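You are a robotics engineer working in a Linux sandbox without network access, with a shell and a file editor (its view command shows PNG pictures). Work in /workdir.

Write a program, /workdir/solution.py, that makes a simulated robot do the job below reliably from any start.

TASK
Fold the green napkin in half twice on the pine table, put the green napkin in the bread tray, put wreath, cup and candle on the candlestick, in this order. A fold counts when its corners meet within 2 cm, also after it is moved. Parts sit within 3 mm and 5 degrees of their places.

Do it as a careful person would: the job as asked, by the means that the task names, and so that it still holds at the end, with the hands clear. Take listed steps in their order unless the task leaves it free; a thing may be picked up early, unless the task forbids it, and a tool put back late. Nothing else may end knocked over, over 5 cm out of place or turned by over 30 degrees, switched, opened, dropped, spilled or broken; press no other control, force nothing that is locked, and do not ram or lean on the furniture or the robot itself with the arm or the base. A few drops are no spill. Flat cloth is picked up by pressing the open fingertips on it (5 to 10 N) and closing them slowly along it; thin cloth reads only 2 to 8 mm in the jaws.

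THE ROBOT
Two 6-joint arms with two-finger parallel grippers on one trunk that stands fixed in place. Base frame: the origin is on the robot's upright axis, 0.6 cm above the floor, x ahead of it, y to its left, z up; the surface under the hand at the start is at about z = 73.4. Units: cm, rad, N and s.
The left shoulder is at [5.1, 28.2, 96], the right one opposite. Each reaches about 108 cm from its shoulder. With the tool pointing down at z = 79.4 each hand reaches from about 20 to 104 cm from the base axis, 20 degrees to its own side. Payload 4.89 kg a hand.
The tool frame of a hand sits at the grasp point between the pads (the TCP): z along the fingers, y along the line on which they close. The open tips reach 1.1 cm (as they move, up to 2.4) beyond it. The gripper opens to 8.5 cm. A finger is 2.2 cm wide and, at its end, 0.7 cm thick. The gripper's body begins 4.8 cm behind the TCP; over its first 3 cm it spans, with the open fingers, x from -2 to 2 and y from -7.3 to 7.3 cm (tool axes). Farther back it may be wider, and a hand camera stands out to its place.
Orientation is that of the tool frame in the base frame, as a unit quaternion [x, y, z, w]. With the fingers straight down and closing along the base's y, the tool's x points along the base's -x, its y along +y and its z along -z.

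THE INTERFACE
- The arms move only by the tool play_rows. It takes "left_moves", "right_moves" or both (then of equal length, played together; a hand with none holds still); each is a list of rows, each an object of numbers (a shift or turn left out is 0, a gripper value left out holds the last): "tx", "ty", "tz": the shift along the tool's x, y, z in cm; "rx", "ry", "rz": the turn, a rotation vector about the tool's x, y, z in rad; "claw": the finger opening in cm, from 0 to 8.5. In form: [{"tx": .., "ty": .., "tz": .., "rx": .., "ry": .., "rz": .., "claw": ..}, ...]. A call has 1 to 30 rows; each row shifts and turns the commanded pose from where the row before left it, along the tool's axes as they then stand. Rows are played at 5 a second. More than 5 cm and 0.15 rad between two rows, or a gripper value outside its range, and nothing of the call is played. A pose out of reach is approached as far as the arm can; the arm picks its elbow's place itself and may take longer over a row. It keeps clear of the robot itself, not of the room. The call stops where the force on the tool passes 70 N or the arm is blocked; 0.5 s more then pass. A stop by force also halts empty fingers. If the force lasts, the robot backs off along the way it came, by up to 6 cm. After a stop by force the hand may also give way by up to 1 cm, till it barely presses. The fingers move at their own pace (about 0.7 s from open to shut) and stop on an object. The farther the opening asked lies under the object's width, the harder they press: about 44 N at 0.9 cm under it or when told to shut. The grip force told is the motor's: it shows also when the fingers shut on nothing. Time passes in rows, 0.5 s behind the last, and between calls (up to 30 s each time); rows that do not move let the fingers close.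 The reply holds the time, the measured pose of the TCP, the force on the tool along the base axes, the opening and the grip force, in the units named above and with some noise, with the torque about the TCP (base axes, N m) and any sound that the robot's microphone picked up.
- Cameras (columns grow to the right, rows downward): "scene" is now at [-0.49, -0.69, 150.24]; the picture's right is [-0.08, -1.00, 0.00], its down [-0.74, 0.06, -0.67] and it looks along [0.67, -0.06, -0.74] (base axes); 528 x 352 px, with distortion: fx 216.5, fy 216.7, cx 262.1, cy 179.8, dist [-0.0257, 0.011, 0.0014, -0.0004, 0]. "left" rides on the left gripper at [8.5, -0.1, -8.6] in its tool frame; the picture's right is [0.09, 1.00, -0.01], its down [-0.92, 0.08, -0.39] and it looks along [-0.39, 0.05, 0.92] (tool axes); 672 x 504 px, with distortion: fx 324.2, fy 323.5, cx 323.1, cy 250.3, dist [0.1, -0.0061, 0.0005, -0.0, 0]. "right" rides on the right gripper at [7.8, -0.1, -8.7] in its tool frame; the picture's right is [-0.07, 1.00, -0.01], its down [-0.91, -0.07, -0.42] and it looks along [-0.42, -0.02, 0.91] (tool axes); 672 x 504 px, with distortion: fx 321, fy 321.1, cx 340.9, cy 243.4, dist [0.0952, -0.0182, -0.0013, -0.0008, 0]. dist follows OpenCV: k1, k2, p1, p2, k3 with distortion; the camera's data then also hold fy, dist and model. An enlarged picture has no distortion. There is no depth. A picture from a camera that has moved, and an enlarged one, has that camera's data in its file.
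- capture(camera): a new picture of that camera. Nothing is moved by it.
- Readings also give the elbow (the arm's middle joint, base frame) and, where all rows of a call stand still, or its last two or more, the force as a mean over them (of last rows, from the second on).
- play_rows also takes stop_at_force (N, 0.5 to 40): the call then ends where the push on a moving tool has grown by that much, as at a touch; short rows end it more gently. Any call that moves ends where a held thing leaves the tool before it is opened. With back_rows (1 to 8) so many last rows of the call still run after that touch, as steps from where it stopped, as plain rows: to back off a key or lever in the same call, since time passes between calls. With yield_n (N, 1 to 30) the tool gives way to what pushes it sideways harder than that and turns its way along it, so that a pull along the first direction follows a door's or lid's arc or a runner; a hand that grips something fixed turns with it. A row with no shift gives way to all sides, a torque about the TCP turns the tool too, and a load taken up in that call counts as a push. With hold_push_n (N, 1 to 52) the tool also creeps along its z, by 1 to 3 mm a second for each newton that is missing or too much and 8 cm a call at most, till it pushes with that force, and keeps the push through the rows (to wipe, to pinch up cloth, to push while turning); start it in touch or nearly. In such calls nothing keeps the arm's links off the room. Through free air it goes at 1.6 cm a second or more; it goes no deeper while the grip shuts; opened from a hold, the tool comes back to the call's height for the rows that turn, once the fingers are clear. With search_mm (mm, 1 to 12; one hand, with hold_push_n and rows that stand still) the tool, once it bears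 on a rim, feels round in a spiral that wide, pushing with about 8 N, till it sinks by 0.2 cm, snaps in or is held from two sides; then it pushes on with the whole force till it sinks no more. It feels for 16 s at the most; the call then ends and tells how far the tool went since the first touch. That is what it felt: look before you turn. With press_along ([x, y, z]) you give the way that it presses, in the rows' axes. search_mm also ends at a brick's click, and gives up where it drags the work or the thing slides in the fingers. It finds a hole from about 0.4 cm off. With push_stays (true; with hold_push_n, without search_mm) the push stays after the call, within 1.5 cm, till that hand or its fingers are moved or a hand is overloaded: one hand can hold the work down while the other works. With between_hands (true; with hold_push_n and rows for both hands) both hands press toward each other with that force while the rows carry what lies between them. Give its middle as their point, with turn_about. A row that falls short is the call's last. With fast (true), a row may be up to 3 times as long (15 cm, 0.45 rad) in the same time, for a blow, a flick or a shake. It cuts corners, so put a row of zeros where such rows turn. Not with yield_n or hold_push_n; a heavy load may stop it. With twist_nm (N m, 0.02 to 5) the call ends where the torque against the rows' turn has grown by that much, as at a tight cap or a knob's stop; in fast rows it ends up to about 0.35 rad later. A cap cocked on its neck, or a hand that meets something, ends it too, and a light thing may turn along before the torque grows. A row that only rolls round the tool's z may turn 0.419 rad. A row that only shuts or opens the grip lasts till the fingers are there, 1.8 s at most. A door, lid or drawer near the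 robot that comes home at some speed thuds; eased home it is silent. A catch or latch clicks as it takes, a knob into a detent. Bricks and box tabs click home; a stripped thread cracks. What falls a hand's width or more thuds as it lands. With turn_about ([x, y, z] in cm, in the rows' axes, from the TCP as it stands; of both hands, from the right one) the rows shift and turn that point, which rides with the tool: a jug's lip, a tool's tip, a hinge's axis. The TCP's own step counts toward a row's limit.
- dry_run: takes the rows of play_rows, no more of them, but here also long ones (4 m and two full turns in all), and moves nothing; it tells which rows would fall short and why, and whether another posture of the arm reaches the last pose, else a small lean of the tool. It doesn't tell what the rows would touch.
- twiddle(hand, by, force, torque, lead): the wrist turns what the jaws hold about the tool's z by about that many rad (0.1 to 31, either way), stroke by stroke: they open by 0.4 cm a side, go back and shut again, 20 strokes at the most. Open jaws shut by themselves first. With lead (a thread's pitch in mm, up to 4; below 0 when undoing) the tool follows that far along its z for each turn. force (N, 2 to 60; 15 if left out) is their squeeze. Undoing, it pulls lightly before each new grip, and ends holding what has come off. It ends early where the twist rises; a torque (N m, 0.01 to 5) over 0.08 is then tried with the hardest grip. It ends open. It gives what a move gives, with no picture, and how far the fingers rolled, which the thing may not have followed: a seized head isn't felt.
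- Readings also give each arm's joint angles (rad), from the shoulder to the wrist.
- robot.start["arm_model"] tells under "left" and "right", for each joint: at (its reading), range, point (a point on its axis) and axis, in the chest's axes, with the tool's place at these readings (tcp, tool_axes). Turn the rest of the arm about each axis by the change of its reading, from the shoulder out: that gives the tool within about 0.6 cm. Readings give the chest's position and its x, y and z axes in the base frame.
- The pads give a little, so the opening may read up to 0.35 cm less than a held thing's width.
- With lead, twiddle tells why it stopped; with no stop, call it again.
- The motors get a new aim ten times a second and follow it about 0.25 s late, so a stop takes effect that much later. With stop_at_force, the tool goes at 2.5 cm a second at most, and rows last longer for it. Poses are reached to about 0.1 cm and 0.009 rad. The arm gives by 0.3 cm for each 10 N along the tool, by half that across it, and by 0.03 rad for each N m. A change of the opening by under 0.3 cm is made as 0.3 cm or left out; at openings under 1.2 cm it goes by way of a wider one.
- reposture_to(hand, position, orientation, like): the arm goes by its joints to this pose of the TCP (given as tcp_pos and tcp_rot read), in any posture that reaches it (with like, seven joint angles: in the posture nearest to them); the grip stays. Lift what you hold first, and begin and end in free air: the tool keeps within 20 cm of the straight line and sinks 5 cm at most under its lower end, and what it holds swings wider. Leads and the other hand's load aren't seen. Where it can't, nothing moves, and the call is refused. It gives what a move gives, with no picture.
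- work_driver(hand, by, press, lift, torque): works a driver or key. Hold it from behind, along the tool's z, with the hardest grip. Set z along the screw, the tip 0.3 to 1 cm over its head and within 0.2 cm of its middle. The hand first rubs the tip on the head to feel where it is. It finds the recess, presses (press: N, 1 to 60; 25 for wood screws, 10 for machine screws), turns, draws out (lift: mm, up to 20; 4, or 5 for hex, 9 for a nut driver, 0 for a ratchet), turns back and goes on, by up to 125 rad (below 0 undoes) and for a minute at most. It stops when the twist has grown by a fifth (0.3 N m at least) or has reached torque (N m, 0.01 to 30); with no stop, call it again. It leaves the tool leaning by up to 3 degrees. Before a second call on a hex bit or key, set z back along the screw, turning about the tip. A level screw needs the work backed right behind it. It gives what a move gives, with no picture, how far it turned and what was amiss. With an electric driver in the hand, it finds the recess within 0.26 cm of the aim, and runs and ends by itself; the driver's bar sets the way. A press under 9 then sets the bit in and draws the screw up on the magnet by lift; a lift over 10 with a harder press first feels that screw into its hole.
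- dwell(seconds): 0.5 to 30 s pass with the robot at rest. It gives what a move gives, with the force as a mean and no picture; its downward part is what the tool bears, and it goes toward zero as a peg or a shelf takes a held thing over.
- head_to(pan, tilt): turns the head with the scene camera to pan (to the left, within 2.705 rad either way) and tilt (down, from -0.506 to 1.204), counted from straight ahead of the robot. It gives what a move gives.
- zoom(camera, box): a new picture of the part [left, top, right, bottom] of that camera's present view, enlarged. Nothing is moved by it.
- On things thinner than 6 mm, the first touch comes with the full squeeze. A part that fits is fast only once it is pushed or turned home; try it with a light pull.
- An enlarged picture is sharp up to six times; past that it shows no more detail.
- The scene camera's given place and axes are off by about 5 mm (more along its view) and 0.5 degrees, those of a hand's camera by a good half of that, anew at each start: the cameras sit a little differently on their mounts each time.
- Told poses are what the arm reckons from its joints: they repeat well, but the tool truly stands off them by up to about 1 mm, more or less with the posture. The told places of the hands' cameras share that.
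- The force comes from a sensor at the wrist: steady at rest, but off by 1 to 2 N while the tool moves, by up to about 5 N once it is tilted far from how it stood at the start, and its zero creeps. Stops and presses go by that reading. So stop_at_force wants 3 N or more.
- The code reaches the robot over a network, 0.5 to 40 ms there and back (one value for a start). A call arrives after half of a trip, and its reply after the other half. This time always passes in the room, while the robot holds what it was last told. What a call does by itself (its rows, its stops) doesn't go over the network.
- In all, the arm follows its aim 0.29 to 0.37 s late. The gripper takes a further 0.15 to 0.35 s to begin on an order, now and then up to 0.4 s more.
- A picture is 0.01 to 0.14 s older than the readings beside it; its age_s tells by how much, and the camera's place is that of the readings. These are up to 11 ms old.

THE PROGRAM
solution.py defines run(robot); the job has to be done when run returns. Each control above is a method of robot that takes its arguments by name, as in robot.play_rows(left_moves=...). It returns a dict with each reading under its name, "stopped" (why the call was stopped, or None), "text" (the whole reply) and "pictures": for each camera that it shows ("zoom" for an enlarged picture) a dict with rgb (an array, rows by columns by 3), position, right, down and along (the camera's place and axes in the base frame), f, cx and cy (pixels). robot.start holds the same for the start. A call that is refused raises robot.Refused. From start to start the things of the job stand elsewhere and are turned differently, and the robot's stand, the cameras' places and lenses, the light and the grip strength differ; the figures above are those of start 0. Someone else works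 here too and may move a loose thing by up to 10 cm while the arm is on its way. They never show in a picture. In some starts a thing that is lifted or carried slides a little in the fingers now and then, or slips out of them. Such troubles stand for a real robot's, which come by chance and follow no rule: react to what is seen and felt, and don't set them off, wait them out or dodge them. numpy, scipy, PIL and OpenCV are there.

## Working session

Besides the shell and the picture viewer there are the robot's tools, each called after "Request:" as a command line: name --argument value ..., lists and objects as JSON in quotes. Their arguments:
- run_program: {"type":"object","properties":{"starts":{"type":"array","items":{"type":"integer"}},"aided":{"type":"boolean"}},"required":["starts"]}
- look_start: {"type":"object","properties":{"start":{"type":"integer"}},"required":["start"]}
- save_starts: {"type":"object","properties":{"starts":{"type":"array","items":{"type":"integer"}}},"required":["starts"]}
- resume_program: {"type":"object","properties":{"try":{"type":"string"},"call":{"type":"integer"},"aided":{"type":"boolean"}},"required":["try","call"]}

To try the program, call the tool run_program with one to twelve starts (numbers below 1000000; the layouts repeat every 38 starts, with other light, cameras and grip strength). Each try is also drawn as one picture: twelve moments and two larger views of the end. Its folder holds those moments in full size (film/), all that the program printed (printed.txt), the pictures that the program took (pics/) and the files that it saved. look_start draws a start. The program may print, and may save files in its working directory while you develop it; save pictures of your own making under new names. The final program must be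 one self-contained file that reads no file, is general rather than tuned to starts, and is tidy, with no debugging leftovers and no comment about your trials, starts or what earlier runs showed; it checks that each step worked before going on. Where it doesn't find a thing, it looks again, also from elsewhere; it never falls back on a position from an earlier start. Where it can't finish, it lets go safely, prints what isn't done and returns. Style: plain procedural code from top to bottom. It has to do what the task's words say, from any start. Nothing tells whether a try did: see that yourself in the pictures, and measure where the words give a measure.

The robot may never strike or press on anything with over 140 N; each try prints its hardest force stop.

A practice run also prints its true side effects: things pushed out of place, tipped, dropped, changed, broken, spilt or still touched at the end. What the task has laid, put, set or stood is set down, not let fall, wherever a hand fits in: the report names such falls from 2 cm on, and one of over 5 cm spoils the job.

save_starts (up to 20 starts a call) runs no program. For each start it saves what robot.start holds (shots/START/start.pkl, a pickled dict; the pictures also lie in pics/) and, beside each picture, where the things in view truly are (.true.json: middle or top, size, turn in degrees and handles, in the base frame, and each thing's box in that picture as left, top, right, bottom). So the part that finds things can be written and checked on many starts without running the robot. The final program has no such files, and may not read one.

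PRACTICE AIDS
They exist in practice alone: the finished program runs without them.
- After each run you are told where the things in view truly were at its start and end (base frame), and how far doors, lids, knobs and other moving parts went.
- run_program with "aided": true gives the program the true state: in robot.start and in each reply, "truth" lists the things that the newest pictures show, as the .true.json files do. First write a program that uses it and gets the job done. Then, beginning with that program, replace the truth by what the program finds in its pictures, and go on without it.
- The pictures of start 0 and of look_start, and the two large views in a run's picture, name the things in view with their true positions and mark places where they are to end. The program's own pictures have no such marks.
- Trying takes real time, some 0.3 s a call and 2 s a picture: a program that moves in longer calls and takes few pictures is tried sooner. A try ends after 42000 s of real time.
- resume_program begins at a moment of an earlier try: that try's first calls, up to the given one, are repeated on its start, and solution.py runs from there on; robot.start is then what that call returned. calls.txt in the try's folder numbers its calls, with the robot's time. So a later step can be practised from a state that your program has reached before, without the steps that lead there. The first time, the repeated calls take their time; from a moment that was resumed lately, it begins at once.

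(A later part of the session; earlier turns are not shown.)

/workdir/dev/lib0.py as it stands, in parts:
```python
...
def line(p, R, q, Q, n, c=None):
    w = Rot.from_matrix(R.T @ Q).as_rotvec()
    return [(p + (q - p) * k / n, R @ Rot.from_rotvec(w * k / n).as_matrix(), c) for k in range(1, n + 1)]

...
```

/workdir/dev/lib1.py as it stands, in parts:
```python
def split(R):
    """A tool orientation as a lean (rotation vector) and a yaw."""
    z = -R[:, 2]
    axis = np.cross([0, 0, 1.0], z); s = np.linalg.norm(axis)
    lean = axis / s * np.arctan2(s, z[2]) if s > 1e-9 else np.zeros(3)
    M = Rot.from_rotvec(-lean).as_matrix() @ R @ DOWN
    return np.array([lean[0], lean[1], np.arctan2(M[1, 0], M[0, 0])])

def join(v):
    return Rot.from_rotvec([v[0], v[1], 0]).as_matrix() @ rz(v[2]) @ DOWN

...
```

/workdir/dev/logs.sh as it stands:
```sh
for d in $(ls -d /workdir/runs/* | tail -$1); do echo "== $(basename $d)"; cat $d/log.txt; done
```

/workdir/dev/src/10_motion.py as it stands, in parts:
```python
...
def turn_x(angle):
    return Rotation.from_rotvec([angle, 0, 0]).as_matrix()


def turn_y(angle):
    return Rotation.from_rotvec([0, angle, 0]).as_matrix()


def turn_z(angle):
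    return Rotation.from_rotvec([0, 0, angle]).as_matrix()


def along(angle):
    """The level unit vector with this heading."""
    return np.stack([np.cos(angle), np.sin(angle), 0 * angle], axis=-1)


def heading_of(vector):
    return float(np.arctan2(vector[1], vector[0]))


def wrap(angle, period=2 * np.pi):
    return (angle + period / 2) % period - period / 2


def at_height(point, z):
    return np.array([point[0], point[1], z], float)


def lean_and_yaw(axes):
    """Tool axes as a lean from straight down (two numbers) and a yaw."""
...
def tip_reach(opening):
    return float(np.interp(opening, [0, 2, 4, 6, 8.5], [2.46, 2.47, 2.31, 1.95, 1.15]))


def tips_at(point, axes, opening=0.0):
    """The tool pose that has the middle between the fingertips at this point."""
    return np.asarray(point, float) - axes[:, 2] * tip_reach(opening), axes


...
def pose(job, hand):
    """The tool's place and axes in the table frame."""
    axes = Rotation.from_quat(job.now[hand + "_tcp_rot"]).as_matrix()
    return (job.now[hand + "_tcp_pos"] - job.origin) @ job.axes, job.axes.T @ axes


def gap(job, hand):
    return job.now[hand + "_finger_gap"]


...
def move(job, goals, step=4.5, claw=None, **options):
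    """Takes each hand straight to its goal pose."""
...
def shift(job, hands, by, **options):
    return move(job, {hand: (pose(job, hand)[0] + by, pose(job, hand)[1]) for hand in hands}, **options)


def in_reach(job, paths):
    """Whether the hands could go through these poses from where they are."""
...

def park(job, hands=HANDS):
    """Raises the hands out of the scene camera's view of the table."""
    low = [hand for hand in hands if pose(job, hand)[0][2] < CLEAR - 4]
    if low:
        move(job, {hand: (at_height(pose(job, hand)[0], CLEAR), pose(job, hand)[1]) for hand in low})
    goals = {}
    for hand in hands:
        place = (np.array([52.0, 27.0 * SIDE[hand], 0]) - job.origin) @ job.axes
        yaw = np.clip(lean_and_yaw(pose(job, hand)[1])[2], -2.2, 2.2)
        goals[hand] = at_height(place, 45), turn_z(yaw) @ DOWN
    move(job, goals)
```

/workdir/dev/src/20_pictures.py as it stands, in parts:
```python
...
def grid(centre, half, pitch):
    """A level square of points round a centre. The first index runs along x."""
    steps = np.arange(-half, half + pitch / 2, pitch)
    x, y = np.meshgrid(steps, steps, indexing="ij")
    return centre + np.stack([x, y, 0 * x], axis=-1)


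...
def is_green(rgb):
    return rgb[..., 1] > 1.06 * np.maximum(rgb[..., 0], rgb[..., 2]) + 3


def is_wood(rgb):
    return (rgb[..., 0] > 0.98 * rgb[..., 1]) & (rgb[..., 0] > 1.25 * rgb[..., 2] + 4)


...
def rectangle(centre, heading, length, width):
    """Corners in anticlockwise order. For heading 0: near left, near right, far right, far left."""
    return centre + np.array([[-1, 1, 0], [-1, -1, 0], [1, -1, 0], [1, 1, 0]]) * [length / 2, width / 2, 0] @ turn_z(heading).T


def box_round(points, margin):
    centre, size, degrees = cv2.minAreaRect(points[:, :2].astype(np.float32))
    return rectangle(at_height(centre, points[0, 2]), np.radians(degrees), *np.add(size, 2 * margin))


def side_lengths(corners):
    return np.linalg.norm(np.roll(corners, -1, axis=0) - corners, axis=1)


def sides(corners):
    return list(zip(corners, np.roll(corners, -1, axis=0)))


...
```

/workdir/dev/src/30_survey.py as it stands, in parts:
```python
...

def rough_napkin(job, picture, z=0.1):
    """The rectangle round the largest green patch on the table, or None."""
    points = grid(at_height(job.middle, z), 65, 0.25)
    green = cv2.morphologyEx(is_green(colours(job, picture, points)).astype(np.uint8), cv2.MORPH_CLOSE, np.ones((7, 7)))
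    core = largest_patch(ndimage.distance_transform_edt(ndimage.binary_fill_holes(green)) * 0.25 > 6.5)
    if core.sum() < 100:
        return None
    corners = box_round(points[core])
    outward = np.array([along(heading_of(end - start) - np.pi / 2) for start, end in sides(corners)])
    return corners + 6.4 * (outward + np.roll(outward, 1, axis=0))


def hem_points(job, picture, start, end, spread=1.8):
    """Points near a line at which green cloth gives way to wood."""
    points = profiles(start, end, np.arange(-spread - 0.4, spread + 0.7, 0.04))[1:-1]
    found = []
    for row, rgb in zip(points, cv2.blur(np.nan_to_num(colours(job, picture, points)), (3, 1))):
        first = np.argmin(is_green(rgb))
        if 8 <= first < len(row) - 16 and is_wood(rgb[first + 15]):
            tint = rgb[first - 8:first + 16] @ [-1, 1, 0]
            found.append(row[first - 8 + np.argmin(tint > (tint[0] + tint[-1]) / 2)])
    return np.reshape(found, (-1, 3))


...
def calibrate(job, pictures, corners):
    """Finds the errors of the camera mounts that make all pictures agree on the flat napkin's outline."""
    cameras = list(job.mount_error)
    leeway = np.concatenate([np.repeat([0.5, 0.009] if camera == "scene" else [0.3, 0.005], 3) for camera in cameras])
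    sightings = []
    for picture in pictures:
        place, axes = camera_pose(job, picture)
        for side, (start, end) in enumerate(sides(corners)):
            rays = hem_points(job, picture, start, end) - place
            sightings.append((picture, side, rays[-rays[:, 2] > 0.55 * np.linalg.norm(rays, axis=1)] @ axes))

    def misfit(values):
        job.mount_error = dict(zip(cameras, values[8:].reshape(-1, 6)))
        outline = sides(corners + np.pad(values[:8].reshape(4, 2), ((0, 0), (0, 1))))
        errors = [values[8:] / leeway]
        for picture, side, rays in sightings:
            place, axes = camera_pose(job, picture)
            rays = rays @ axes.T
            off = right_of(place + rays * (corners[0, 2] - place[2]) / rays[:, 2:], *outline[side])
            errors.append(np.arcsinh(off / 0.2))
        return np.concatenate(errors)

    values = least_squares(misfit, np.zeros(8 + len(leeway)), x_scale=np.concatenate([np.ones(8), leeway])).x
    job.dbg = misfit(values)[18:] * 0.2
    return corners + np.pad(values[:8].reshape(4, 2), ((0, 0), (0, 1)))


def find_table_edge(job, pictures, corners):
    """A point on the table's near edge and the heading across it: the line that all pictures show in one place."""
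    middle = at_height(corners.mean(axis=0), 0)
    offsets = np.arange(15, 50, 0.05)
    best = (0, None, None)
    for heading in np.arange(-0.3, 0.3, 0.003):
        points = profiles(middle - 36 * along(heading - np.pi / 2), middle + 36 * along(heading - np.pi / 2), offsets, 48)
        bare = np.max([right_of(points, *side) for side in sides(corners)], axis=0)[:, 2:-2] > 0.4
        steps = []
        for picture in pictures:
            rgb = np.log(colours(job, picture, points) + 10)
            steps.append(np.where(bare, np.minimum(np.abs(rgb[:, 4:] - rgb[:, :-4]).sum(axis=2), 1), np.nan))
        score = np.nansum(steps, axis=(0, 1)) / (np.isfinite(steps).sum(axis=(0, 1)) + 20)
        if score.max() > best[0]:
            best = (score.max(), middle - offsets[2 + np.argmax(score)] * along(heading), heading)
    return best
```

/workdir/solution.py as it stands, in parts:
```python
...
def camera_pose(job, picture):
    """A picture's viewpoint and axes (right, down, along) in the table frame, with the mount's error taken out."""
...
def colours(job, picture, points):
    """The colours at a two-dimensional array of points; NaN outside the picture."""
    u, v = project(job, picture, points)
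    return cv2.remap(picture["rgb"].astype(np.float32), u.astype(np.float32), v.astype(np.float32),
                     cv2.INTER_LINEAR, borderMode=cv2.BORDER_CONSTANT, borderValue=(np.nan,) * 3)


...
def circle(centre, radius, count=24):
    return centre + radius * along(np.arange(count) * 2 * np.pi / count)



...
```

View /workdir/dev/v.png

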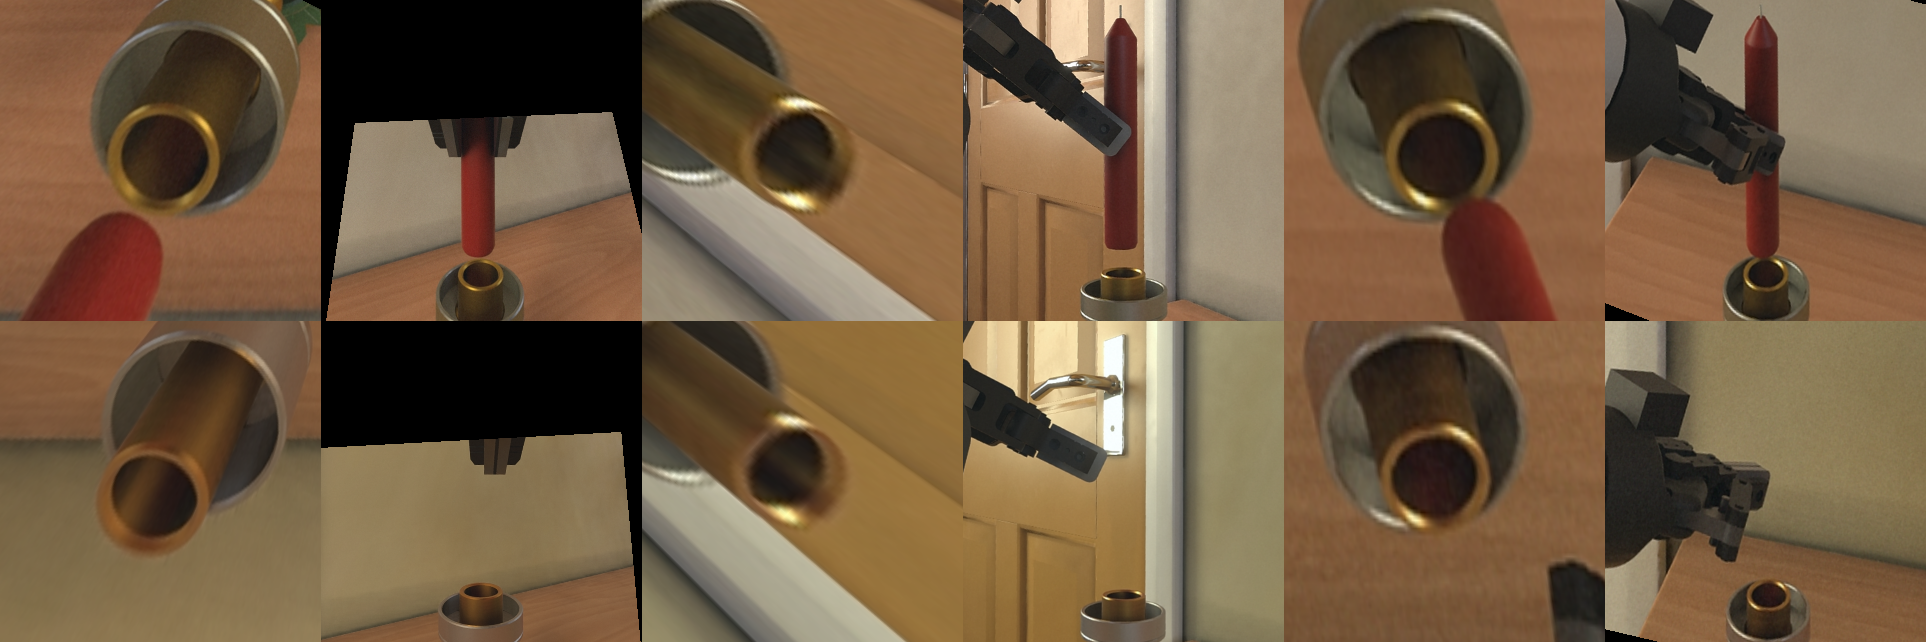

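```bash
cd /workdir/dev/src; cat > 00_head.py <<'E'
"""Folds the napkin twice, lays it in the tray, and puts wreath, cup and candle on the candlestick.

Lengths are in cm and angles in rad. Places are given in the table frame: its origin lies on the
near edge of the table top, x points across the table away from the robot, y to the left, z up.
"""
from types import SimpleNamespace

import cv2
import numpy as np
from scipy import ndimage
from scipy.optimize import least_squares
from scipy.signal import fftconvolve
from scipy.spatial.transform import Rotation

HANDS = ("left", "right")
SIDE = {"left": 1, "right": -1}
UP = np.array([0.0, 0.0, 1.0])
DOWN = np.diag([-1.0, 1.0, -1.0])   # tool axes with the fingers straight down
CLEAR = 16.0                        # height at which a hand passes over everything on the table
PITCH = 0.25                        # spacing of the points on a map of the table
SLANT = 0.67                        # lean that puts a hand's camera straight above its fingertips

# Nominal shapes. A round thing is known by a circle (radius, height) with its colour in a band of radii.
STICK = SimpleNamespace(name="candlestick", colour="brass", radius=4.8, height=0.3, band=(0.0, 4.6))
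WREATH = SimpleNamespace(name="wreath", colour="leaf", radius=2.2, height=1.5, band=(2.2, 4.0),
                         width=5.2, grip=1.15, seat=0.10)
CUP = SimpleNamespace(name="cup", colour="grey", radius=2.65, height=1.5, band=(1.2, 2.7),
                      width=5.4, grip=0.95, seat=0.74)
SOCKET_RADIUS = 1.15
CANDLE_RADIUS = 1.05
E
cat > 25_things.py <<'E'


# ---------------------------------------------------------------- finding things

def table_map(job, picture, z):
    """A picture redrawn as seen from straight above, and sorted by colour against the table top's own."""
    points = grid(at_height(job.middle, z), 70, PITCH)
    rgb = cv2.GaussianBlur(colours(job, picture, points), (3, 3), 0)
    tints = np.log(rgb + 8) @ np.array([[1, -1, 0], [0, 1, -1], [0, 1, 0]]).T
    wood = tints[is_wood(rgb) & np.all(np.abs(points - job.middle)[..., :2] < [24, 42], axis=-1)]
    usual = np.median(wood[wood[:, 2] >= np.median(wood[:, 2])], axis=0) if len(wood) else np.nan
    redder, yellower, lighter = np.moveaxis(tints - usual, -1, 0)
    return points, rgb, {
        "cloth": is_green(rgb),
        "leaf": (redder < -0.26) & (yellower > -0.25),
        "grey": (redder > -0.32) & (redder < -0.04) & (yellower < -0.08),
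        "brass": (redder > -0.15) & (yellower > -0.05),
        "red": (redder > 0.22) & (redder > yellower + 0.15),
        "dark": (lighter < -0.62) & ~is_green(rgb) & (points[..., 0] > 0),
        "bare": (np.abs(redder) < 0.1) & (np.abs(yellower) < 0.12) & (lighter > -0.45),
    }


def in_work_area(job, points):
    return np.all(np.abs(points - job.middle)[..., :2] < [40, 55], axis=-1)


def find_patch(job, picture, colour, width, length, z):
    """The rectangle round the patch of this colour that comes closest to the given size, or None."""
    points, _, masks = table_map(job, picture, z)
    rim = min(0.3 * width, 6.0)
    closed = cv2.morphologyEx(masks[colour].astype(np.uint8), cv2.MORPH_CLOSE, np.ones([1 + 2 * round(rim / 2)] * 2))
    cores, count = ndimage.label(ndimage.distance_transform_edt(ndimage.binary_fill_holes(closed)) * PITCH > rim)
    best, least = None, 0.5
    for label in range(1, count + 1):
        corners = box_round(points[cores == label], rim)
        misfit = np.abs(np.log(np.sort(side_lengths(corners)[:2]) / [width, length])).sum()
        if misfit < least and in_work_area(job, corners.mean(axis=0)):
            best, least = corners, misfit
    return best


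def roundness(rgb, radii, pitch):
    """For each radius and each place on a map, how well edges follow all quarters of that circle (at most 1)."""
    slopes = np.gradient(cv2.GaussianBlur(np.log(rgb + 15), (0, 0), 0.8), axis=(0, 1))
    edges = np.nan_to_num(((slopes[0] + 1j * slopes[1]) ** 2).sum(axis=2))
    edges /= np.abs(edges) + 0.002
    offsets = np.round(grid(np.zeros(3), int(max(radii) / pitch) + 3, 1)) @ [1, 1j, 0]
    scores = []
    for radius in radii:
        arc = np.exp(-(np.abs(offsets) - radius / pitch) ** 2) * (offsets.real > 0) * (offsets.imag >= 0)
        quarters = [np.rot90(arc / arc.sum(), k) * np.exp(-2j * np.angle(offsets)) for k in range(4)]
        scores.append(np.min([fftconvolve(edges, quarter, "same").real for quarter in quarters], axis=0))
    return np.array(scores)


def find_round_thing(job, picture, thing):
    """Roughly where a round thing stands on the table, or None."""
    points, rgb, masks = table_map(job, picture, thing.height)
    distance = np.linalg.norm(grid(np.zeros(3), 5, PITCH), axis=-1)
    band = (distance >= thing.band[0]) & (distance <= thing.band[1])
    score = roundness(rgb, thing.radius * np.array([0.93, 1, 1.07]), PITCH).max(axis=0)
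    score *= fftconvolve(masks[thing.colour], band / band.sum(), "same") * in_work_area(job, points)
    return points.reshape(-1, 3)[score.argmax()] if score.max() > 0.3 else None


def find_circle(job, picture, guess, radius, spread):
    """The middle and radius of a level circle near a guess, or None."""
    pitch = 0.03 + 0.008 * radius
    points = grid(guess, 1.1 * radius + spread + 0.2, pitch)
    radii = np.arange(0.9 * radius, 1.1 * radius, pitch / 2)
    score = roundness(colours(job, picture, points), radii, pitch) * (np.linalg.norm(points - guess, axis=-1) < spread)
    size, row, column = np.unravel_index(score.argmax(), score.shape)
    job.dbg = score.max()  #DBG
    return (points[row, column], radii[size]) if score.max() > 0.2 else None


def look_for_circle(job, camera, guess, radius, spread):
    return find_circle(job, look(job, camera, circle(guess, 1.1 * radius + spread + 0.5)), guess, radius, spread)


def look_at_table(job):
    return look(job, "scene", rectangle(job.middle, 0, 74, 116))


def look_from_above(job, offset):
    """A hand camera's picture from high above a place this far from the middle of the work area."""
    hand = "left" if offset[1] >= 0 else "right"
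    park(job, [other for other in HANDS if other != hand])
    rise(job, [hand])
    move(job, {hand: (at_height(job.middle[:2] + offset, 33), turn_z(-SIDE[hand] * np.pi / 2) @ DOWN)}, claw=8.5)
    return look(job, hand)


def search(job, name, offsets, finder, *description):
    """Looks for a thing from one viewpoint after another. An offset of None stands for the scene camera."""
    for offset in offsets:
        if offset is None:
            park(job)
        found = finder(job, look_at_table(job) if offset is None else look_from_above(job, offset), *description)
        if found is not None:
            return found
        print("  not seen", name, offset)  #DBG
    raise RuntimeError(f"the {name} was not found")
E
python3 - <<'E'
s=open('10_motion.py').read()
a=s.index('def park')
s=s[:a]+'''def clear_of_stick(job, poses):
    """Whether a hand in these poses keeps off the candlestick. Balls stand for fingers, body and camera."""
    balls = np.array([[0, 0, 0, 3], [0, 4, -5, 3], [0, -4, -5, 3], [0, 0, -10, 4.5], [0, 0, -17, 5.5], [8.7, 0, -9.7, 2.6]])
    for place, axes in poses:
        centres = place + balls[:, :3] @ axes.T - job.socket
        centres[:, 2] = np.maximum(centres[:, 2], 0)
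        if np.any(np.linalg.norm(centres, axis=1) < balls[:, 3] + 2.8):
            return False
    return True


def set_claw(job, hand, opening):
    return play(job, {hand: [{"claw": opening}, {}, {}]})


def rise(job, hands):
    low = [hand for hand in hands if pose(job, hand)[0][2] < CLEAR - 1]
    if low:
        move(job, {hand: (at_height(pose(job, hand)[0], CLEAR), pose(job, hand)[1]) for hand in low})


def park(job, hands=HANDS):
    """Raises the hands out of the scene camera's view of the table."""
    rise(job, hands)
    goals = {}
    for hand in hands:
        place = at_height((np.array([52.0, 27.0 * SIDE[hand], 0]) - job.origin) @ job.axes, 45)
        if np.linalg.norm(place - pose(job, hand)[0]) > 3:
            goals[hand] = place, turn_z(np.clip(lean_and_yaw(pose(job, hand)[1])[2], -2.2, 2.2)) @ DOWN
    if goals:
        move(job, goals)
'''
open('10_motion.py','w').write(s)
s=open('30_survey.py').read()
a=s.index('def rough_napkin'); b=s.index('def hem_points')
s=s[:a]+s[b:]
s=s.replace('''    job.dbg = misfit(values)[18:] * 0.2
    return corners + np.pad(values[:8].reshape(4, 2), ((0, 0), (0, 1)))''','''    misfit(values)
    job.dbg = misfit(values)[18:] * 0.2  #DBG
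    return corners + np.pad(values[:8].reshape(4, 2), ((0, 0), (0, 1)))''')
s=s.replace("    return best\n","    return best[1:]\n")
s+='''

def survey(job):
    """Sets up the table frame and calibrates the cameras on the flat napkin."""
    job.now = job.robot.head_to(pan=0, tilt=0.85)
    viewpoints = [None, (0, 10), (0, -10)]
    corners = search(job, "napkin", viewpoints, find_patch, "cloth", 40, 40, 0.1)
    for _ in range(3):
        centre, pictures = corners.mean(axis=0), []
        for x, y, z, yaw, roll, lean in [(-6, 18, 24, 0.5, 0, 0), (2, 19, 15, -0.8, -0.5, 0),
                                         (-8, 20, 15, -2.5, 0, -0.6), (-13, 12, 7, -1.57, 0, 0)]:
            move(job, {hand: tips_at(centre + [x, y * side, z], turn_y(lean) @ turn_x(roll * side) @ turn_z(yaw * side) @ DOWN)
                       for hand, side in SIDE.items()}, claw=8.5)
            pictures += [look(job, hand) for hand in HANDS]
        shift(job, ["left"], -4 * UP, step=1, claw=5)
        touched = shift(job, ["left"], -5.8 * UP, step=0.2, stop_at_force=4)
        height = pose(job, "left")[0][2] - tip_reach(5) - 0.1
        corners = search(job, "napkin", viewpoints, find_patch, "cloth", 40, 40, 0.1)
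        if touched and np.linalg.norm(corners.mean(axis=0) - centre) < 0.3:
            break
    else:
        raise RuntimeError("the table could not be measured")
    job.origin = job.origin + height * UP
    pictures.append(look(job, "scene", circle(centre, 31)))
    for _ in range(4):
        corners = calibrate(job, pictures, corners)
    over_table = [picture for picture in pictures if camera_pose(job, picture)[0][0] > centre[0] - 19]
    point, heading = find_table_edge(job, over_table, corners)
    origin = (point @ along(heading) - 0.2) * along(heading)
    job.origin, job.axes = job.origin + origin, turn_z(heading)
    job.napkin = (corners - origin) @ job.axes
    job.middle = np.array([28, job.napkin[:, 1].mean(), 0])
    print("calib", len(job.dbg), job.dbg.std())  #DBG
'''
open('30_survey.py','w').write(s)
E
cat > 60_parts.py <<'E'


# ---------------------------------------------------------------- the candlestick

PART_VIEWS = [(0, 29), None, (-12, 20), (12, 20), (0, 0), (0, -25)]


def slanted(heading, lean=SLANT):
    """Tool axes with the fingers pointing down and along a heading, the camera on the upper side."""
    return turn_z(heading) @ turn_y(-lean) @ turn_z(np.pi) @ DOWN


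def free_heading(job, place, at_stick=False):
    """A heading from which the slanted left hand can come down on a place."""
    for heading in (0.6, 1.0, 0.35, 1.4, -0.35, -0.6, 1.9, -1.0, -1.5, 2.4):
        poses = [tips_at(at_height(place, z) + along(heading), slanted(heading)) for z in (15, 8, 1)]
        if (at_stick or clear_of_stick(job, poses)) and in_reach(job, {"left": poses}):
            return heading
    raise RuntimeError("a part is out of the hand's reach")


def camera_over(job, place, z, heading, **options):
    """Puts the left camera straight above a place, with the fingertips at the given height."""
    axes = slanted(heading)
    goal = at_height(place - axes @ job.left_camera, z - axes[2, 2] * tip_reach(0))
    return move(job, {"left": (goal, axes)}, **options)


def locate(job, thing):
    """Brings the left camera over a round thing. Returns its middle, its radius and the hand's heading."""
    for attempt in range(4):
        place = search(job, thing.name, PART_VIEWS[attempt // 2:], find_round_thing, thing)
        heading = free_heading(job, place, thing is STICK)
        camera_over(job, place, 13, heading, claw=8.5)
        found = look_for_circle(job, "left", place, thing.radius, 2)
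        if found:
            check(job, thing.name, found[0], found[1], job.dbg, heading)  #DBG
            return *found, heading
    raise RuntimeError(f"the {thing.name} was not found")


def locate_stick(job):
    """Finds the top of the socket. The candlestick is as tall as its foot is wide."""
    place, radius, job.stick_heading = locate(job, STICK)
    job.socket = at_height(place, 2 * radius)


def ring_grip(ring, bottom, heading):
    """The tool pose that holds wreath or cup with the middle of its underside at a given place."""
    return tips_at(bottom + ring.grip * UP + 0.7 * along(heading), slanted(heading), ring.width)


def holds(job, width):
    return abs(gap(job, "left") - width) < 0.7


def pick_ring(job, ring):
    place, _, heading = locate(job, ring)
    move(job, {"left": ring_grip(ring, at_height(place, 3), heading)})
    found = look_for_circle(job, "left", place, ring.radius, 1)
    if not found:
        return False
    check(job, ring.name, found[0], found[1], job.dbg)  #DBG
    move(job, {"left": ring_grip(ring, at_height(found[0], 0), heading)}, claw=7, step=0.6, stop_at_force=12)
    set_claw(job, "left", ring.width - 1.2)
    print("  grip", gap(job, "left"), job.now["left_grasp_force"])  #DBG
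    if not holds(job, ring.width):
        set_claw(job, "left", 7.5)
    rise(job, ["left"])
    return holds(job, ring.width)


def centre_ring(job, ring):
    """Holds the ring right over the socket, which the camera sees through its hole."""
    move(job, {"left": ring_grip(ring, job.socket + 1.5 * UP, job.stick_heading)}, step=3)
    for _ in range(5):
        if not holds(job, ring.width):
            return False
        picture = look(job, "left", circle(job.socket + 3 * UP, 4))
        rim = find_circle(job, picture, job.socket + (1.5 + ring.height) * UP, ring.radius, 1.2)
        print("  rim", rim and rim[1], job.dbg)  #DBG
        socket = find_circle(job, picture, job.socket, SOCKET_RADIUS, 0.8)
        if not rim or not socket:
            return False
        job.socket = socket[0]
        check(job, "candlestick", socket[0], socket[1], job.dbg); check(job, ring.name, rim[0])  #DBG
        error = at_height(socket[0] - rim[0], 0)
        if np.linalg.norm(error) < 0.06:
            break
        shift(job, ["left"], error)
    return True


def put_ring(job, ring):
    """Lowers wreath or cup over the socket onto its seat."""
    for _ in range(4):
        locate_stick(job)
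        if not pick_ring(job, ring) or not centre_ring(job, ring):
            print("  failed", gap(job, "left"))  #DBG
            continue
        seated = ring_grip(ring, job.socket * [1, 1, ring.seat], job.stick_heading)[0][2]
        shift(job, ["left"], (seated - 0.8 - pose(job, "left")[0][2]) * UP, step=0.35, stop_at_force=4)
        print("  above seat", pose(job, "left")[0][2] - seated)  #DBG
        set_claw(job, "left", 7.5)
        shift(job, ["left"], 1.5 * UP, step=1)
        park(job)
        found = look_for_circle(job, "scene", job.socket * [1, 1, ring.seat] + ring.height * UP, ring.radius, 1.5)
        print("  verify", found and found[0] - job.socket, found and found[1], job.dbg); result(job, ring.name)  #DBG
        return
    raise RuntimeError(f"the {ring.name} did not go onto the candlestick")


def candle_outline(job, picture, start, end, across):
    """Middles and widths of the red body on cuts along a line. The width is 0 where there is none."""
    offsets = np.arange(-3, 3, 0.03)
    points = np.linspace(start, end, round(np.linalg.norm(end - start) / 0.1))[:, None] + offsets[:, None] * across
    rgb = cv2.blur(np.nan_to_num(colours(job, picture, points)), (3, 3))
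    redness = np.log((rgb[..., 0] + 8) / (rgb[..., 1] + 8))
    labels, count = ndimage.label(redness > max(0.5, 0.5 * np.percentile(redness, 90) + 0.2))
    body = labels == 1 + np.argmax(np.bincount(labels.ravel(), minlength=2)[1:])
    counts = body.sum(axis=1)
    return (points * body[..., None]).sum(axis=1) / np.maximum(counts, 1)[:, None], 0.03 * counts


def find_lying_candle(job, centre, heading):
    """The middle of the candle's blunt foot and the heading from its point to the foot, or None."""
    picture = look(job, "left", circle(centre, 10))
    middles, widths = candle_outline(job, picture, centre - 10 * along(heading), centre + 10 * along(heading), along(heading + np.pi / 2))
    body, shaft = np.flatnonzero(widths > 0.6), middles[np.abs(widths - 2 * CANDLE_RADIUS) < 0.4]
    if not 120 < len(body) < 170 or len(shaft) < 80 or body[0] < 3 or body[-1] > len(widths) - 4:
        return None
    heading = heading_of(shaft[-40:].mean(axis=0) - shaft[:40].mean(axis=0))
    print("  candle ends", widths[body[:12]].sum(), widths[body[-12:]].sum(), len(body), np.median(widths[body]))  #DBG
    if widths[body[:12]].sum() > widths[body[-12:]].sum():
        body, heading = body[::-1], wrap(heading + np.pi)
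    return shaft.mean(axis=0) + (middles[body[-1]] - shaft.mean(axis=0)) @ along(heading) * along(heading), heading


def pick_candle(job):
    """Takes the candle by its middle. Returns its foot and its axis in the tool frame, or None."""
    corners = search(job, "candle", PART_VIEWS, find_patch, "red", 2.3, 13.8, 1.4)
    start, end = sides(corners)[np.argmax(side_lengths(corners))]
    centre, heading = corners.mean(axis=0), heading_of(end - start) % np.pi
    for z in (13, 13, 5):
        for lean in (SLANT, 0.45, 0.2, 0):
            poses = [tips_at(at_height(centre, height), slanted(heading, lean)) for height in (z, 1)]
            if clear_of_stick(job, poses) and in_reach(job, {"left": poses}):
                break
        move(job, {"left": poses[0]}, claw=8.5)
        found = find_lying_candle(job, centre, heading)
        if not found:
            return None
        foot, heading = found
        centre = foot - 7.2 * along(heading)
        check(job, "candle", centre, heading, lean)  #DBG
    set_claw(job, "left", 3.8)
    tips = at_height(centre, 0.7 + 1.1 * np.sin(lean)) + 1.2 * lean * along(heading)
    move(job, {"left": tips_at(tips + 2.5 * UP, slanted(heading, lean))})
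    shift(job, ["left"], -2.5 * UP, step=0.4, stop_at_force=6)
    set_claw(job, "left", 0)
    place, axes = pose(job, "left")
    print("  grip", gap(job, "left"), job.now["left_grasp_force"], place - tips_at(tips, axes)[0])  #DBG
    if not holds(job, 2 * CANDLE_RADIUS):
        set_claw(job, "left", 4.5)
    rise(job, ["left"])
    return ((foot - place) @ axes, -along(heading) @ axes) if holds(job, 2 * CANDLE_RADIUS) else None


def sight_upright_candle(job, picture):
    """Planes through the camera that hold the candle's axis and the socket's, and the height of the candle's foot."""
    eye = camera_pose(job, picture)[0]
    across = along(heading_of(job.socket - eye) + np.pi / 2)
    middles, widths = candle_outline(job, picture, job.socket + 0.9 * UP, job.socket + 17 * UP, across)
    socket = find_circle(job, picture, job.socket, SOCKET_RADIUS, 0.8)
    if not socket or np.sum(widths > 1.7) < 25:
        return None
    shaft = middles[np.abs(widths - np.median(widths[widths > 1.7])) < 0.1]
    slope = (eye[2] - job.socket[2]) / np.linalg.norm((eye - job.socket)[:2])
    return SimpleNamespace(eye=eye, candle=np.linalg.svd(shaft - eye)[2][2], socket=np.cross(socket[0] - eye, UP),
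                           foot=middles[widths > 0.6][0, 2] + 0.85 * CANDLE_RADIUS * slope)


def crossing(eyes, normals, z):
    """The point at this height on two planes."""
    return np.linalg.solve([*normals, UP], [normals[0] @ eyes[0], normals[1] @ eyes[1], z])


def put_candle(job):
    """Turns the candle upright, lines it up with the socket in two views and pushes it home."""
    for _ in range(4):
        held = pick_candle(job)
        if not held:
            continue
        foot, axis = held
        lean = np.arcsin(-axis[2])
        for heading in (-0.9, -0.7, -0.5, -0.3, -0.1):
            axes = turn_z(heading) @ turn_y(lean - np.pi / 2) @ DOWN
            if in_reach(job, {"left": [(job.socket + z * UP - axes @ foot, axes) for z in (4, -3)]}):
                break
        shift(job, ["left"], 7 * UP)
        move(job, {"left": (job.socket + 4 * UP - axes @ foot, axes)}, step=3)
        for _ in range(3):
            axes = Rotation.from_rotvec(np.cross(axes @ axis, UP)).as_matrix() @ axes
            move(job, {"left": (job.socket + 2.2 * UP - axes @ foot, axes)}, step=1)
            if not holds(job, 2 * CANDLE_RADIUS):
                break
            column = np.vstack([circle(job.socket - UP, 3), circle(job.socket + 16 * UP, 3)])
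            views = [sight_upright_candle(job, look(job, camera, column)) for camera in ("left", "scene")]
            if not all(views):
                print("  views", views)  #DBG
                break
            eyes = [view.eye for view in views]
            low, high = (crossing(eyes, [view.candle for view in views], views[1].foot + z) for z in (0, 1))
            job.socket = crossing(eyes, [view.socket for view in views], job.socket[2])
            place, axes = pose(job, "left")
            foot, axis = (low - place) @ axes, (high - low) / np.linalg.norm(high - low) @ axes
            print("  candle off", low - job.socket, np.degrees(high - low)[:2], views[0].foot - views[1].foot, heading); result(job, "candle"); check(job, "candlestick", job.socket)  #DBG
        if not holds(job, 2 * CANDLE_RADIUS):
            continue
        move(job, {"left": (job.socket + 0.5 * UP - axes @ foot, axes)}, step=1)
        shift(job, ["left"], -3.8 * UP, step=0.25, stop_at_force=4)
        depth = lambda: job.socket[2] - (pose(job, "left")[0] + axes @ foot)[2]
        print("  depth", depth())  #DBG
        play(job, {"left": [{}] * 3}, hold_push_n=20, press_along=(-UP @ axes).tolist(), **({"search_mm": 5} if depth() < 0.8 else {}))
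        print("  depth", depth()); result(job, "candle")  #DBG
        set_claw(job, "left", 6)
        shift(job, ["left"], 3 * UP - 9 * along(heading), step=2)
        result(job, "candle")  #DBG
        return
    raise RuntimeError("the candle did not go into the socket")
E
cat > dbg.py <<'E'


# ---- development aids
import pickle, traceback
def print(*a):
    with open('log.txt', 'a') as f: f.write(' '.join(str(np.round(x, 2).tolist()) if isinstance(x, (np.ndarray, float, np.floating)) else str(x) for x in a) + '\n')
TRUTH = {}
FULL = {'candlestick': 'brass candlestick', 'wreath': 'leaf wreath', 'cup': 'drip cup', 'candle': 'red candle', 'tray': 'bread tray', 'napkin': 'green napkin'}
def note(r):
    for t in r.get('truth', []): TRUTH[t['name'] + ('_top' if 'top' in t else '')] = t
    return r
class Spy:
    def __init__(s, robot): s.r = robot; s.aided = 'truth' in robot.start; note(robot.start); s.stale = True
    def __getattr__(s, k): return getattr(s.r, k)
    def capture(s, **k): s.stale = False; return note(s.r.capture(**k))
    def play_rows(s, **k): s.stale = True; return s.r.play_rows(**k)
def fresh(job):
    if job.robot.aided and job.robot.stale: job.robot.capture(camera='scene')
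    return job.robot.aided
def tc(job, name): return (np.array(TRUTH[FULL[name]]['centre']) - job.origin) @ job.axes
def check(job, name, place, *more):
    print('  t', job.now['time'], name, 'seen off', (place - (tc(job, name) if fresh(job) else 0))[:2], *more)
def result(job, name):
    if fresh(job):
        t = TRUTH[FULL[name]]; s = TRUTH[FULL['candlestick']]
        print('  t', job.now['time'], 'RESULT', name, (tc(job, name) - tc(job, 'candlestick'))[:2], 'bottom/s', round((t['foot_top_z'][0] - s['foot_top_z'][0]) / s['size'][2], 3), 'tilt', t['tilt'], 's', s['size'][2])
def napkin_truth(job, tag, *more):
    if not fresh(job): return print('t', job.now['time'], tag, *more)
    t = TRUTH['green napkin']; C = (np.array(t['own_corners']) - job.origin) @ job.axes
    print('t', job.now['time'], tag, ' '.join('%.1f,%.1f' % tuple(c[:2]) for c in C), 'top %.1f' % (t['top_z'] - job.origin[2]), *more)
    return C
_look = look; COUNT = [0]
def look(job, camera, points=None):
    pic = _look(job, camera, points); COUNT[0] += 1
    names = [f.name for f in traceback.extract_stack()[:-1] if not f.name.startswith(('look', '<', 'search'))]
    state = {k: v for k, v in vars(job).items() if k not in ('robot', 'now', 'dbg')}
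    pickle.dump({'pic': pic, 'truth': dict(TRUTH), **state, 'now': {k: v for k, v in job.now.items() if k.startswith(('left_', 'right_', 'time'))}}, open('%03d_%s_%s.pkl' % (COUNT[0], names[-1], camera), 'wb'))
    return pic
_play = play
def play(job, rows, **options):
    why = _play(job, rows, **options)
    if why and 'as was asked' not in why: print('  t', job.now['time'], 'ENDED', why[:80], [l[:200] for l in job.now['text'].split('\n') if 'out of reach' in l], [f.name for f in traceback.extract_stack()[-6:-1]])
    return why
E
cat > ../p2.py <<'E'

def run(robot):
    job = SimpleNamespace(robot=Spy(robot), now=robot.start, origin=np.array([0, 0, 73.8]), axes=np.eye(3), middle=np.array([65.0, 0, 0]), mount_error={c: np.zeros(6) for c in ('scene',) + HANDS})
    try:
        survey(job)
        tb = TRUTH['pine table_top']; print('table', (np.array(tb['top']) - job.origin) @ job.axes, np.degrees(wrap(heading_of(job.axes[:, 0]) - np.radians(tb['yaw'] + 180))))
        place, axes = pose(job, 'left'); job.left_camera = (camera_pose(job, look(job, 'left'))[0] - place) @ axes
        put_ring(job, WREATH); put_ring(job, CUP); put_candle(job)
    except Exception: print(traceback.format_exc())
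E
cat > ../mk.sh <<'E'
cd /workdir/dev/src; cat [0-8]*.py dbg.py $1 > /workdir/solution.py; python3 -m pyflakes /workdir/solution.py 2>/dev/null || python3 -m py_compile /workdir/solution.py
E
sh ../mk.sh ../p2.py; df -h /workdir | tail -1
```

```text
/dev/vda        252G  2.4G   79G   3% /
```

Request:
run_program --starts '[23,5,28,37]' --aided true

```text
start 23: the program ran to its end; ended at 79 s after 70 calls; force stops 0; side effects: none; picture: runs/020_start23/film.png
truly, at the start (base frame, cm): green napkin middle [69.9, -6.3, 73.8], its own corners [[51.0, 14.7, 73.8], [48.9, -25.2, 73.8], [88.9, -27.3, 73.8], [91.0, 12.6, 73.8]], 100% lying open; pine table top [77.2, -57.7, 73.8], turned 177.0 degrees; bread tray top [65.9, -44.0, 74.4], turned -87.0 degrees; brass candlestick middle [97.0, 19.3, 78.7], turned 85.0 degrees; leaf wreath middle [77.5, 27.7, 74.6], turned -101.0 degrees; drip cup middle [80.8, 17.1, 74.6], turned 71.0 degrees; red candle middle [64.6, 23.0, 75.2], turned -160.0 degrees; candle rest middle [64.4, 23.3, 74.3], turned -69.0 degrees
truly, at the end (base frame, cm): green napkin middle [69.9, -6.3, 73.8], its own corners [[51.0, 14.7, 73.8], [48.9, -25.2, 73.8], [88.9, -27.3, 73.8], [91.0, 12.6, 73.8]], 100% lying open; pine table top [77.2, -57.7, 73.8], turned 177.0 degrees; bread tray top [65.9, -44.0, 74.4], turned -87.0 degrees; brass candlestick middle [97.0, 19.3, 78.7], turned 85.0 degrees; leaf wreath middle [96.9, 19.2, 75.6], turned -103.0 degrees; drip cup middle [80.8, 17.1, 74.6], turned 71.0 degrees; red candle middle [64.6, 23.0, 75.2], turned -160.0 degrees; bread tray middle [65.9, -44.0, 75.1], turned -87.0 degrees

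start 5: the program ran to its end; ended at 91 s after 86 calls; force stops 0; side effects: none; picture: runs/020_start5/film.png
truly, at the start (base frame, cm): green napkin middle [53.4, 5.3, 74.1], its own corners [[33.2, 25.1, 74.1], [33.5, -14.9, 74.1], [73.5, -14.6, 74.1], [73.2, 25.4, 74.1]], 100% lying open; pine table top [69.6, -44.9, 74.0], turned -177.0 degrees; bread tray top [63.2, -34.2, 74.7], turned -88.0 degrees; brass candlestick middle [73.4, 36.5, 78.9], turned 168.0 degrees; leaf wreath middle [48.5, 41.3, 74.8], turned 44.0 degrees; drip cup middle [62.8, 29.7, 74.8], turned -91.0 degrees; red candle middle [39.3, 36.7, 75.3], turned -172.0 degrees; candle rest middle [38.7, 35.7, 74.6], turned -53.0 degrees
truly, at the end (base frame, cm): green napkin middle [53.4, 5.3, 74.1], its own corners [[33.2, 25.1, 74.1], [33.5, -14.9, 74.1], [73.5, -14.6, 74.1], [73.2, 25.4, 74.1]], 100% lying open; pine table top [69.6, -44.9, 74.0], turned -177.0 degrees; bread tray top [63.2, -34.2, 74.7], turned -88.0 degrees; brass candlestick middle [80.5, 38.7, 78.9], turned 168.0 degrees; leaf wreath middle [80.3, 38.6, 75.8], turned 51.0 degrees; drip cup middle [62.8, 29.7, 74.8], turned -91.0 degrees; red candle middle [39.3, 36.7, 75.3], turned -173.0 degrees; bread tray middle [63.2, -34.2, 75.3], turned -88.0 degrees
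truly, parts that move: door lever turns from 0 (shut) to 40 (open) degrees: -0 at the start, -0 to -0 on the way, -0 at the end

start 28: the program ran to its end; ended at 77 s after 67 calls; force stops 0; side effects: none; picture: runs/020_start28/film.png
truly, at the start (base frame, cm): green napkin middle [66.6, 4.6, 74.9], its own corners [[47.7, 25.6, 74.9], [45.6, -14.4, 74.9], [85.6, -16.4, 74.9], [87.6, 23.5, 74.9]], 100% lying open; pine table top [74.0, -46.9, 74.9], turned 177.0 degrees; bread tray top [69.9, -31.3, 75.5], turned -90.0 degrees; brass candlestick middle [74.5, 31.8, 79.6], turned 102.0 degrees; leaf wreath middle [62.9, 37.7, 75.7], turned -98.0 degrees; drip cup middle [59.9, 28.5, 75.7], turned 90.0 degrees; red candle middle [47.2, 37.1, 76.3], turned 96.0 degrees; bread tray middle [69.9, -31.3, 76.2], turned -90.0 degrees; candle rest middle [47.2, 37.5, 75.4], turned -84.0 degrees
truly, at the end (base frame, cm): green napkin middle [66.6, 4.6, 74.9], its own corners [[47.7, 25.6, 74.9], [45.6, -14.4, 74.9], [85.6, -16.4, 74.9], [87.6, 23.5, 74.9]], 100% lying open; pine table top [74.0, -46.9, 74.9], turned 177.0 degrees; bread tray top [69.9, -31.3, 75.5], turned -90.0 degrees; brass candlestick middle [74.5, 31.8, 79.6], turned 102.0 degrees; leaf wreath middle [74.4, 31.7, 76.6], turned -99.0 degrees; drip cup middle [59.9, 28.5, 75.7], turned 90.0 degrees; red candle middle [47.2, 37.1, 76.3], turned 96.0 degrees; bread tray middle [69.9, -31.3, 76.2], turned -90.0 degrees

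start 37: the program ran to its end; ended at 82 s after 77 calls; force stops 0; side effects: none; picture: runs/020_start37/film.png
truly, at the start (base frame, cm): green napkin middle [63.1, -9.3, 74.4], its own corners [[44.0, 11.5, 74.4], [42.2, -28.4, 74.4], [82.2, -30.2, 74.4], [84.0, 9.7, 74.4]], 100% lying open; pine table top [64.2, -60.6, 74.4], turned 179.0 degrees; bread tray top [52.5, -44.7, 75.0], turned -92.0 degrees; brass candlestick middle [88.1, 16.0, 79.2], turned -121.0 degrees; leaf wreath middle [51.5, 23.4, 75.2], turned -16.0 degrees; drip cup middle [71.6, 17.8, 75.2], turned 165.0 degrees; red candle middle [38.2, 23.4, 75.7], turned -111.0 degrees; bread tray middle [52.5, -44.7, 75.7], turned -92.0 degrees; door lever middle [104.6, 50.1, 102.4], turned to -0.0 degrees (shut 0.0, open 40.0); candle rest middle [38.2, 23.4, 74.9], turned -160.0 degrees
truly, at the end (base frame, cm): green napkin middle [63.1, -9.3, 74.4], its own corners [[44.0, 11.5, 74.4], [42.2, -28.4, 74.4], [82.2, -30.2, 74.4], [84.0, 9.7, 74.4]], 100% lying open; pine table top [64.2, -60.6, 74.4], turned 179.0 degrees; bread tray top [52.5, -44.7, 75.0], turned -92.0 degrees; brass candlestick middle [88.1, 16.0, 79.2], turned -121.0 degrees; leaf wreath middle [88.0, 15.9, 76.1], turned -16.0 degrees; drip cup middle [71.6, 17.8, 75.2], turned 165.0 degrees; red candle middle [38.2, 23.4, 75.7], turned -111.0 degrees; bread tray middle [52.5, -44.7, 75.7], turned -92.0 degrees
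truly, parts that move: door lever turns from 0 (shut) to 40 (open) degrees: -0 at the start, -0 to -0 on the way, -0 at the end
```

```bash
cd /workdir/dev; sh logs.sh 4
```

```text
== 020_start23
calib 587 0.02
table [35.02, -53.45, 0.02] -0.09
  t 32.7 candlestick seen off [0.02, -0.03] 4.94 0.87 0.6
  t 39.4 wreath seen off [0.04, -0.05] 2.1 0.85 0.6
  t 40.9 wreath seen off [0.03, -0.05] 2.1 0.82
  grip 5.17 29.8
  rim 1.98 0.77
  t 48.2 candlestick seen off [-0.13, -0.1] 1.25 0.61
  t 48.2 wreath seen off [0.05, 0.1]
  rim 1.98 0.76
  t 49.3 candlestick seen off [-0.12, -0.09] 1.25 0.58
  t 49.3 wreath seen off [0.1, 0.14]
  above seat 0.39
  verify [0.02, 0.31, -7.38] 2.27 0.22
  t 63.8 RESULT wreath [-0.09, -0.11] bottom/s 0.1 tilt 0 s 9.8
  not seen candlestick (0, 29)
  not seen candlestick None
  not seen candlestick (-12, 20)
  not seen candlestick (12, 20)
  not seen candlestick (0, 0)
  not seen candlestick (0, -25)
Traceback (most recent call last):
  File "solution.py", line 769, in run
    put_ring(job, WREATH); put_ring(job, CUP); put_candle(job)
                           ~~~~~~~~^^^^^^^^^^
  File "solution.py", line 585, in put_ring
    locate_stick(job)
    ~~~~~~~~~~~~^^^^^
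  File "solution.py", line 532, in locate_stick
    place, radius, job.stick_heading = locate(job, STICK)
                                       ~~~~~~^^^^^^^^^^^^
  File "solution.py", line 520, in locate
    place = search(job, thing.name, PART_VIEWS[attempt // 2:], find_round_thing, thing)
  File "solution.py", line 393, in search
    raise RuntimeError(f"the {name} was not found")
RuntimeError: the candlestick was not found

== 020_start28
calib 553 0.03
table [35.04, -43.07, 0.01] 0.08
  t 32.6 candlestick seen off [-0.12, 0.02] 4.73 0.75 0.6
  t 39.5 wreath seen off [-0.19, 0.05] 2.0 0.84 0.6
  t 41.1 wreath seen off [-0.19, 0.05] 2.0 0.83
  grip 5.01 29.7
  rim 1.98 0.77
  t 48.1 candlestick seen off [-0.19, -0.05] 1.03 0.68
  t 48.1 wreath seen off [-0.18, 0.01]
  above seat 0.01
  verify None None 0.19
  t 61.9 RESULT wreath [-0.09, -0.1] bottom/s 0.11 tilt 0 s 9.4
  not seen candlestick (0, 29)
  not seen candlestick None
  not seen candlestick (-12, 20)
  not seen candlestick (12, 20)
  not seen candlestick (0, 0)
  not seen candlestick (0, -25)
Traceback (most recent call last):
  File "solution.py", line 769, in run
    put_ring(job, WREATH); put_ring(job, CUP); put_candle(job)
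                           ~~~~~~~~^^^^^^^^^^
  File "solution.py", line 585, in put_ring
    locate_stick(job)
    ~~~~~~~~~~~~^^^^^
  File "solution.py", line 532, in locate_stick
    place, radius, job.stick_heading = locate(job, STICK)
                                       ~~~~~~^^^^^^^^^^^^
  File "solution.py", line 520, in locate
    place = search(job, thing.name, PART_VIEWS[attempt // 2:], find_round_thing, thing)
  File "solution.py", line 393, in search
    raise RuntimeError(f"the {name} was not found")
RuntimeError: the candlestick was not found

== 020_start37
calib 575 0.03
table [35.4, -58.45, 0.09] -0.89
  t 32.3 candlestick seen off [0.03, 0.02] 4.87 0.89 0.6
  t 39.1 wreath seen off [-0.04, -0.05] 2.05 0.83 0.6
  t 40.7 wreath seen off [-0.04, -0.01] 2.08 0.8
  grip 5.12 40.8
  rim 2.05 0.76
  t 49.1 candlestick seen off [-0.12, 0.03] 1.25 0.71
  t 49.1 wreath seen off [-0.03, 0.05]
  rim 2.05 0.74
  t 50.2 candlestick seen off [-0.11, 0.04] 1.25 0.68
  t 50.2 wreath seen off [0.02, 0.07]
  rim 2.05 0.75
  t 51.4 candlestick seen off [-0.1, 0.01] 1.25 0.67
  t 51.4 wreath seen off [0.03, 0.03]
  rim 2.03 0.75
  t 52.5 candlestick seen off [-0.13, -0.02] 1.23 0.64
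  t 52.5 wreath seen off [-0.06, 0.05]
  above seat 0.03
  verify [-0.31, -0.41, -7.26] 2.12 0.2
  t 67.4 RESULT wreath [-0.1, -0.1] bottom/s 0.1 tilt 0 s 9.7
  not seen candlestick (0, 29)
  not seen candlestick None
  not seen candlestick (-12, 20)
  not seen candlestick (12, 20)
  not seen candlestick (0, 0)
  not seen candlestick (0, -25)
Traceback (most recent call last):
  File "solution.py", line 769, in run
    put_ring(job, WREATH); put_ring(job, CUP); put_candle(job)
                           ~~~~~~~~^^^^^^^^^^
  File "solution.py", line 585, in put_ring
    locate_stick(job)
    ~~~~~~~~~~~~^^^^^
  File "solution.py", line 532, in locate_stick
    place, radius, job.stick_heading = locate(job, STICK)
                                       ~~~~~~^^^^^^^^^^^^
  File "solution.py", line 520, in locate
    place = search(job, thing.name, PART_VIEWS[attempt // 2:], find_round_thing, thing)
  File "solution.py", line 393, in search
    raise RuntimeError(f"the {name} was not found")
RuntimeError: the candlestick was not found

== 020_start5
calib 576 0.02
table [35.01, -48.39, -0.02] -0.08
  t 39.9 candlestick seen off [0.0, -0.02] 4.87 0.88 0.6
  t 46.9 wreath seen off [-0.08, -0.07] 2.0 0.9 0.6
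  t 48.5 wreath seen off [-0.08, -0.07] 2.03 0.85
  grip 5.17 39.9
  rim 1.98 0.79
  t 56.9 candlestick seen off [-0.18, -0.13] 1.25 0.59
  t 56.9 wreath seen off [0.04, 0.17]
  rim 2.05 0.81
  t 58.1 candlestick seen off [-0.18, -0.08] 1.23 0.6
  t 58.1 wreath seen off [-0.08, -0.04]
  rim 1.98 0.79
  t 59.4 candlestick seen off [-0.21, -0.07] 1.25 0.63
  t 59.4 wreath seen off [-0.14, -0.14]
  rim 1.98 0.8
  t 60.6 candlestick seen off [-0.2, -0.06] 1.25 0.63
  t 60.6 wreath seen off [0.07, 0.1]
  rim 2.03 0.81
  t 61.8 candlestick seen off [-0.19, -0.09] 1.25 0.64
  t 61.8 wreath seen off [-0.1, -0.07]
  above seat 0.09
  verify [-0.26, 0.07, -7.26] 2.27 0.23
  t 77.2 RESULT wreath [-0.2, -0.09] bottom/s 0.1 tilt 0 s 9.6
  not seen candlestick (0, 29)
  not seen candlestick None
  not seen candlestick (-12, 20)
  not seen candlestick (12, 20)
  not seen candlestick (0, 0)
  not seen candlestick (0, -25)
Traceback (most recent call last):
  File "solution.py", line 769, in run
    put_ring(job, WREATH); put_ring(job, CUP); put_candle(job)
                           ~~~~~~~~^^^^^^^^^^
  File "solution.py", line 585, in put_ring
    locate_stick(job)
    ~~~~~~~~~~~~^^^^^
  File "solution.py", line 532, in locate_stick
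    place, radius, job.stick_heading = locate(job, STICK)
                                       ~~~~~~^^^^^^^^^^^^
  File "solution.py", line 520, in locate
    place = search(job, thing.name, PART_VIEWS[attempt // 2:], find_round_thing, thing)
  File "solution.py", line 393, in search
    raise RuntimeError(f"the {name} was not found")
RuntimeError: the candlestick was not found
```

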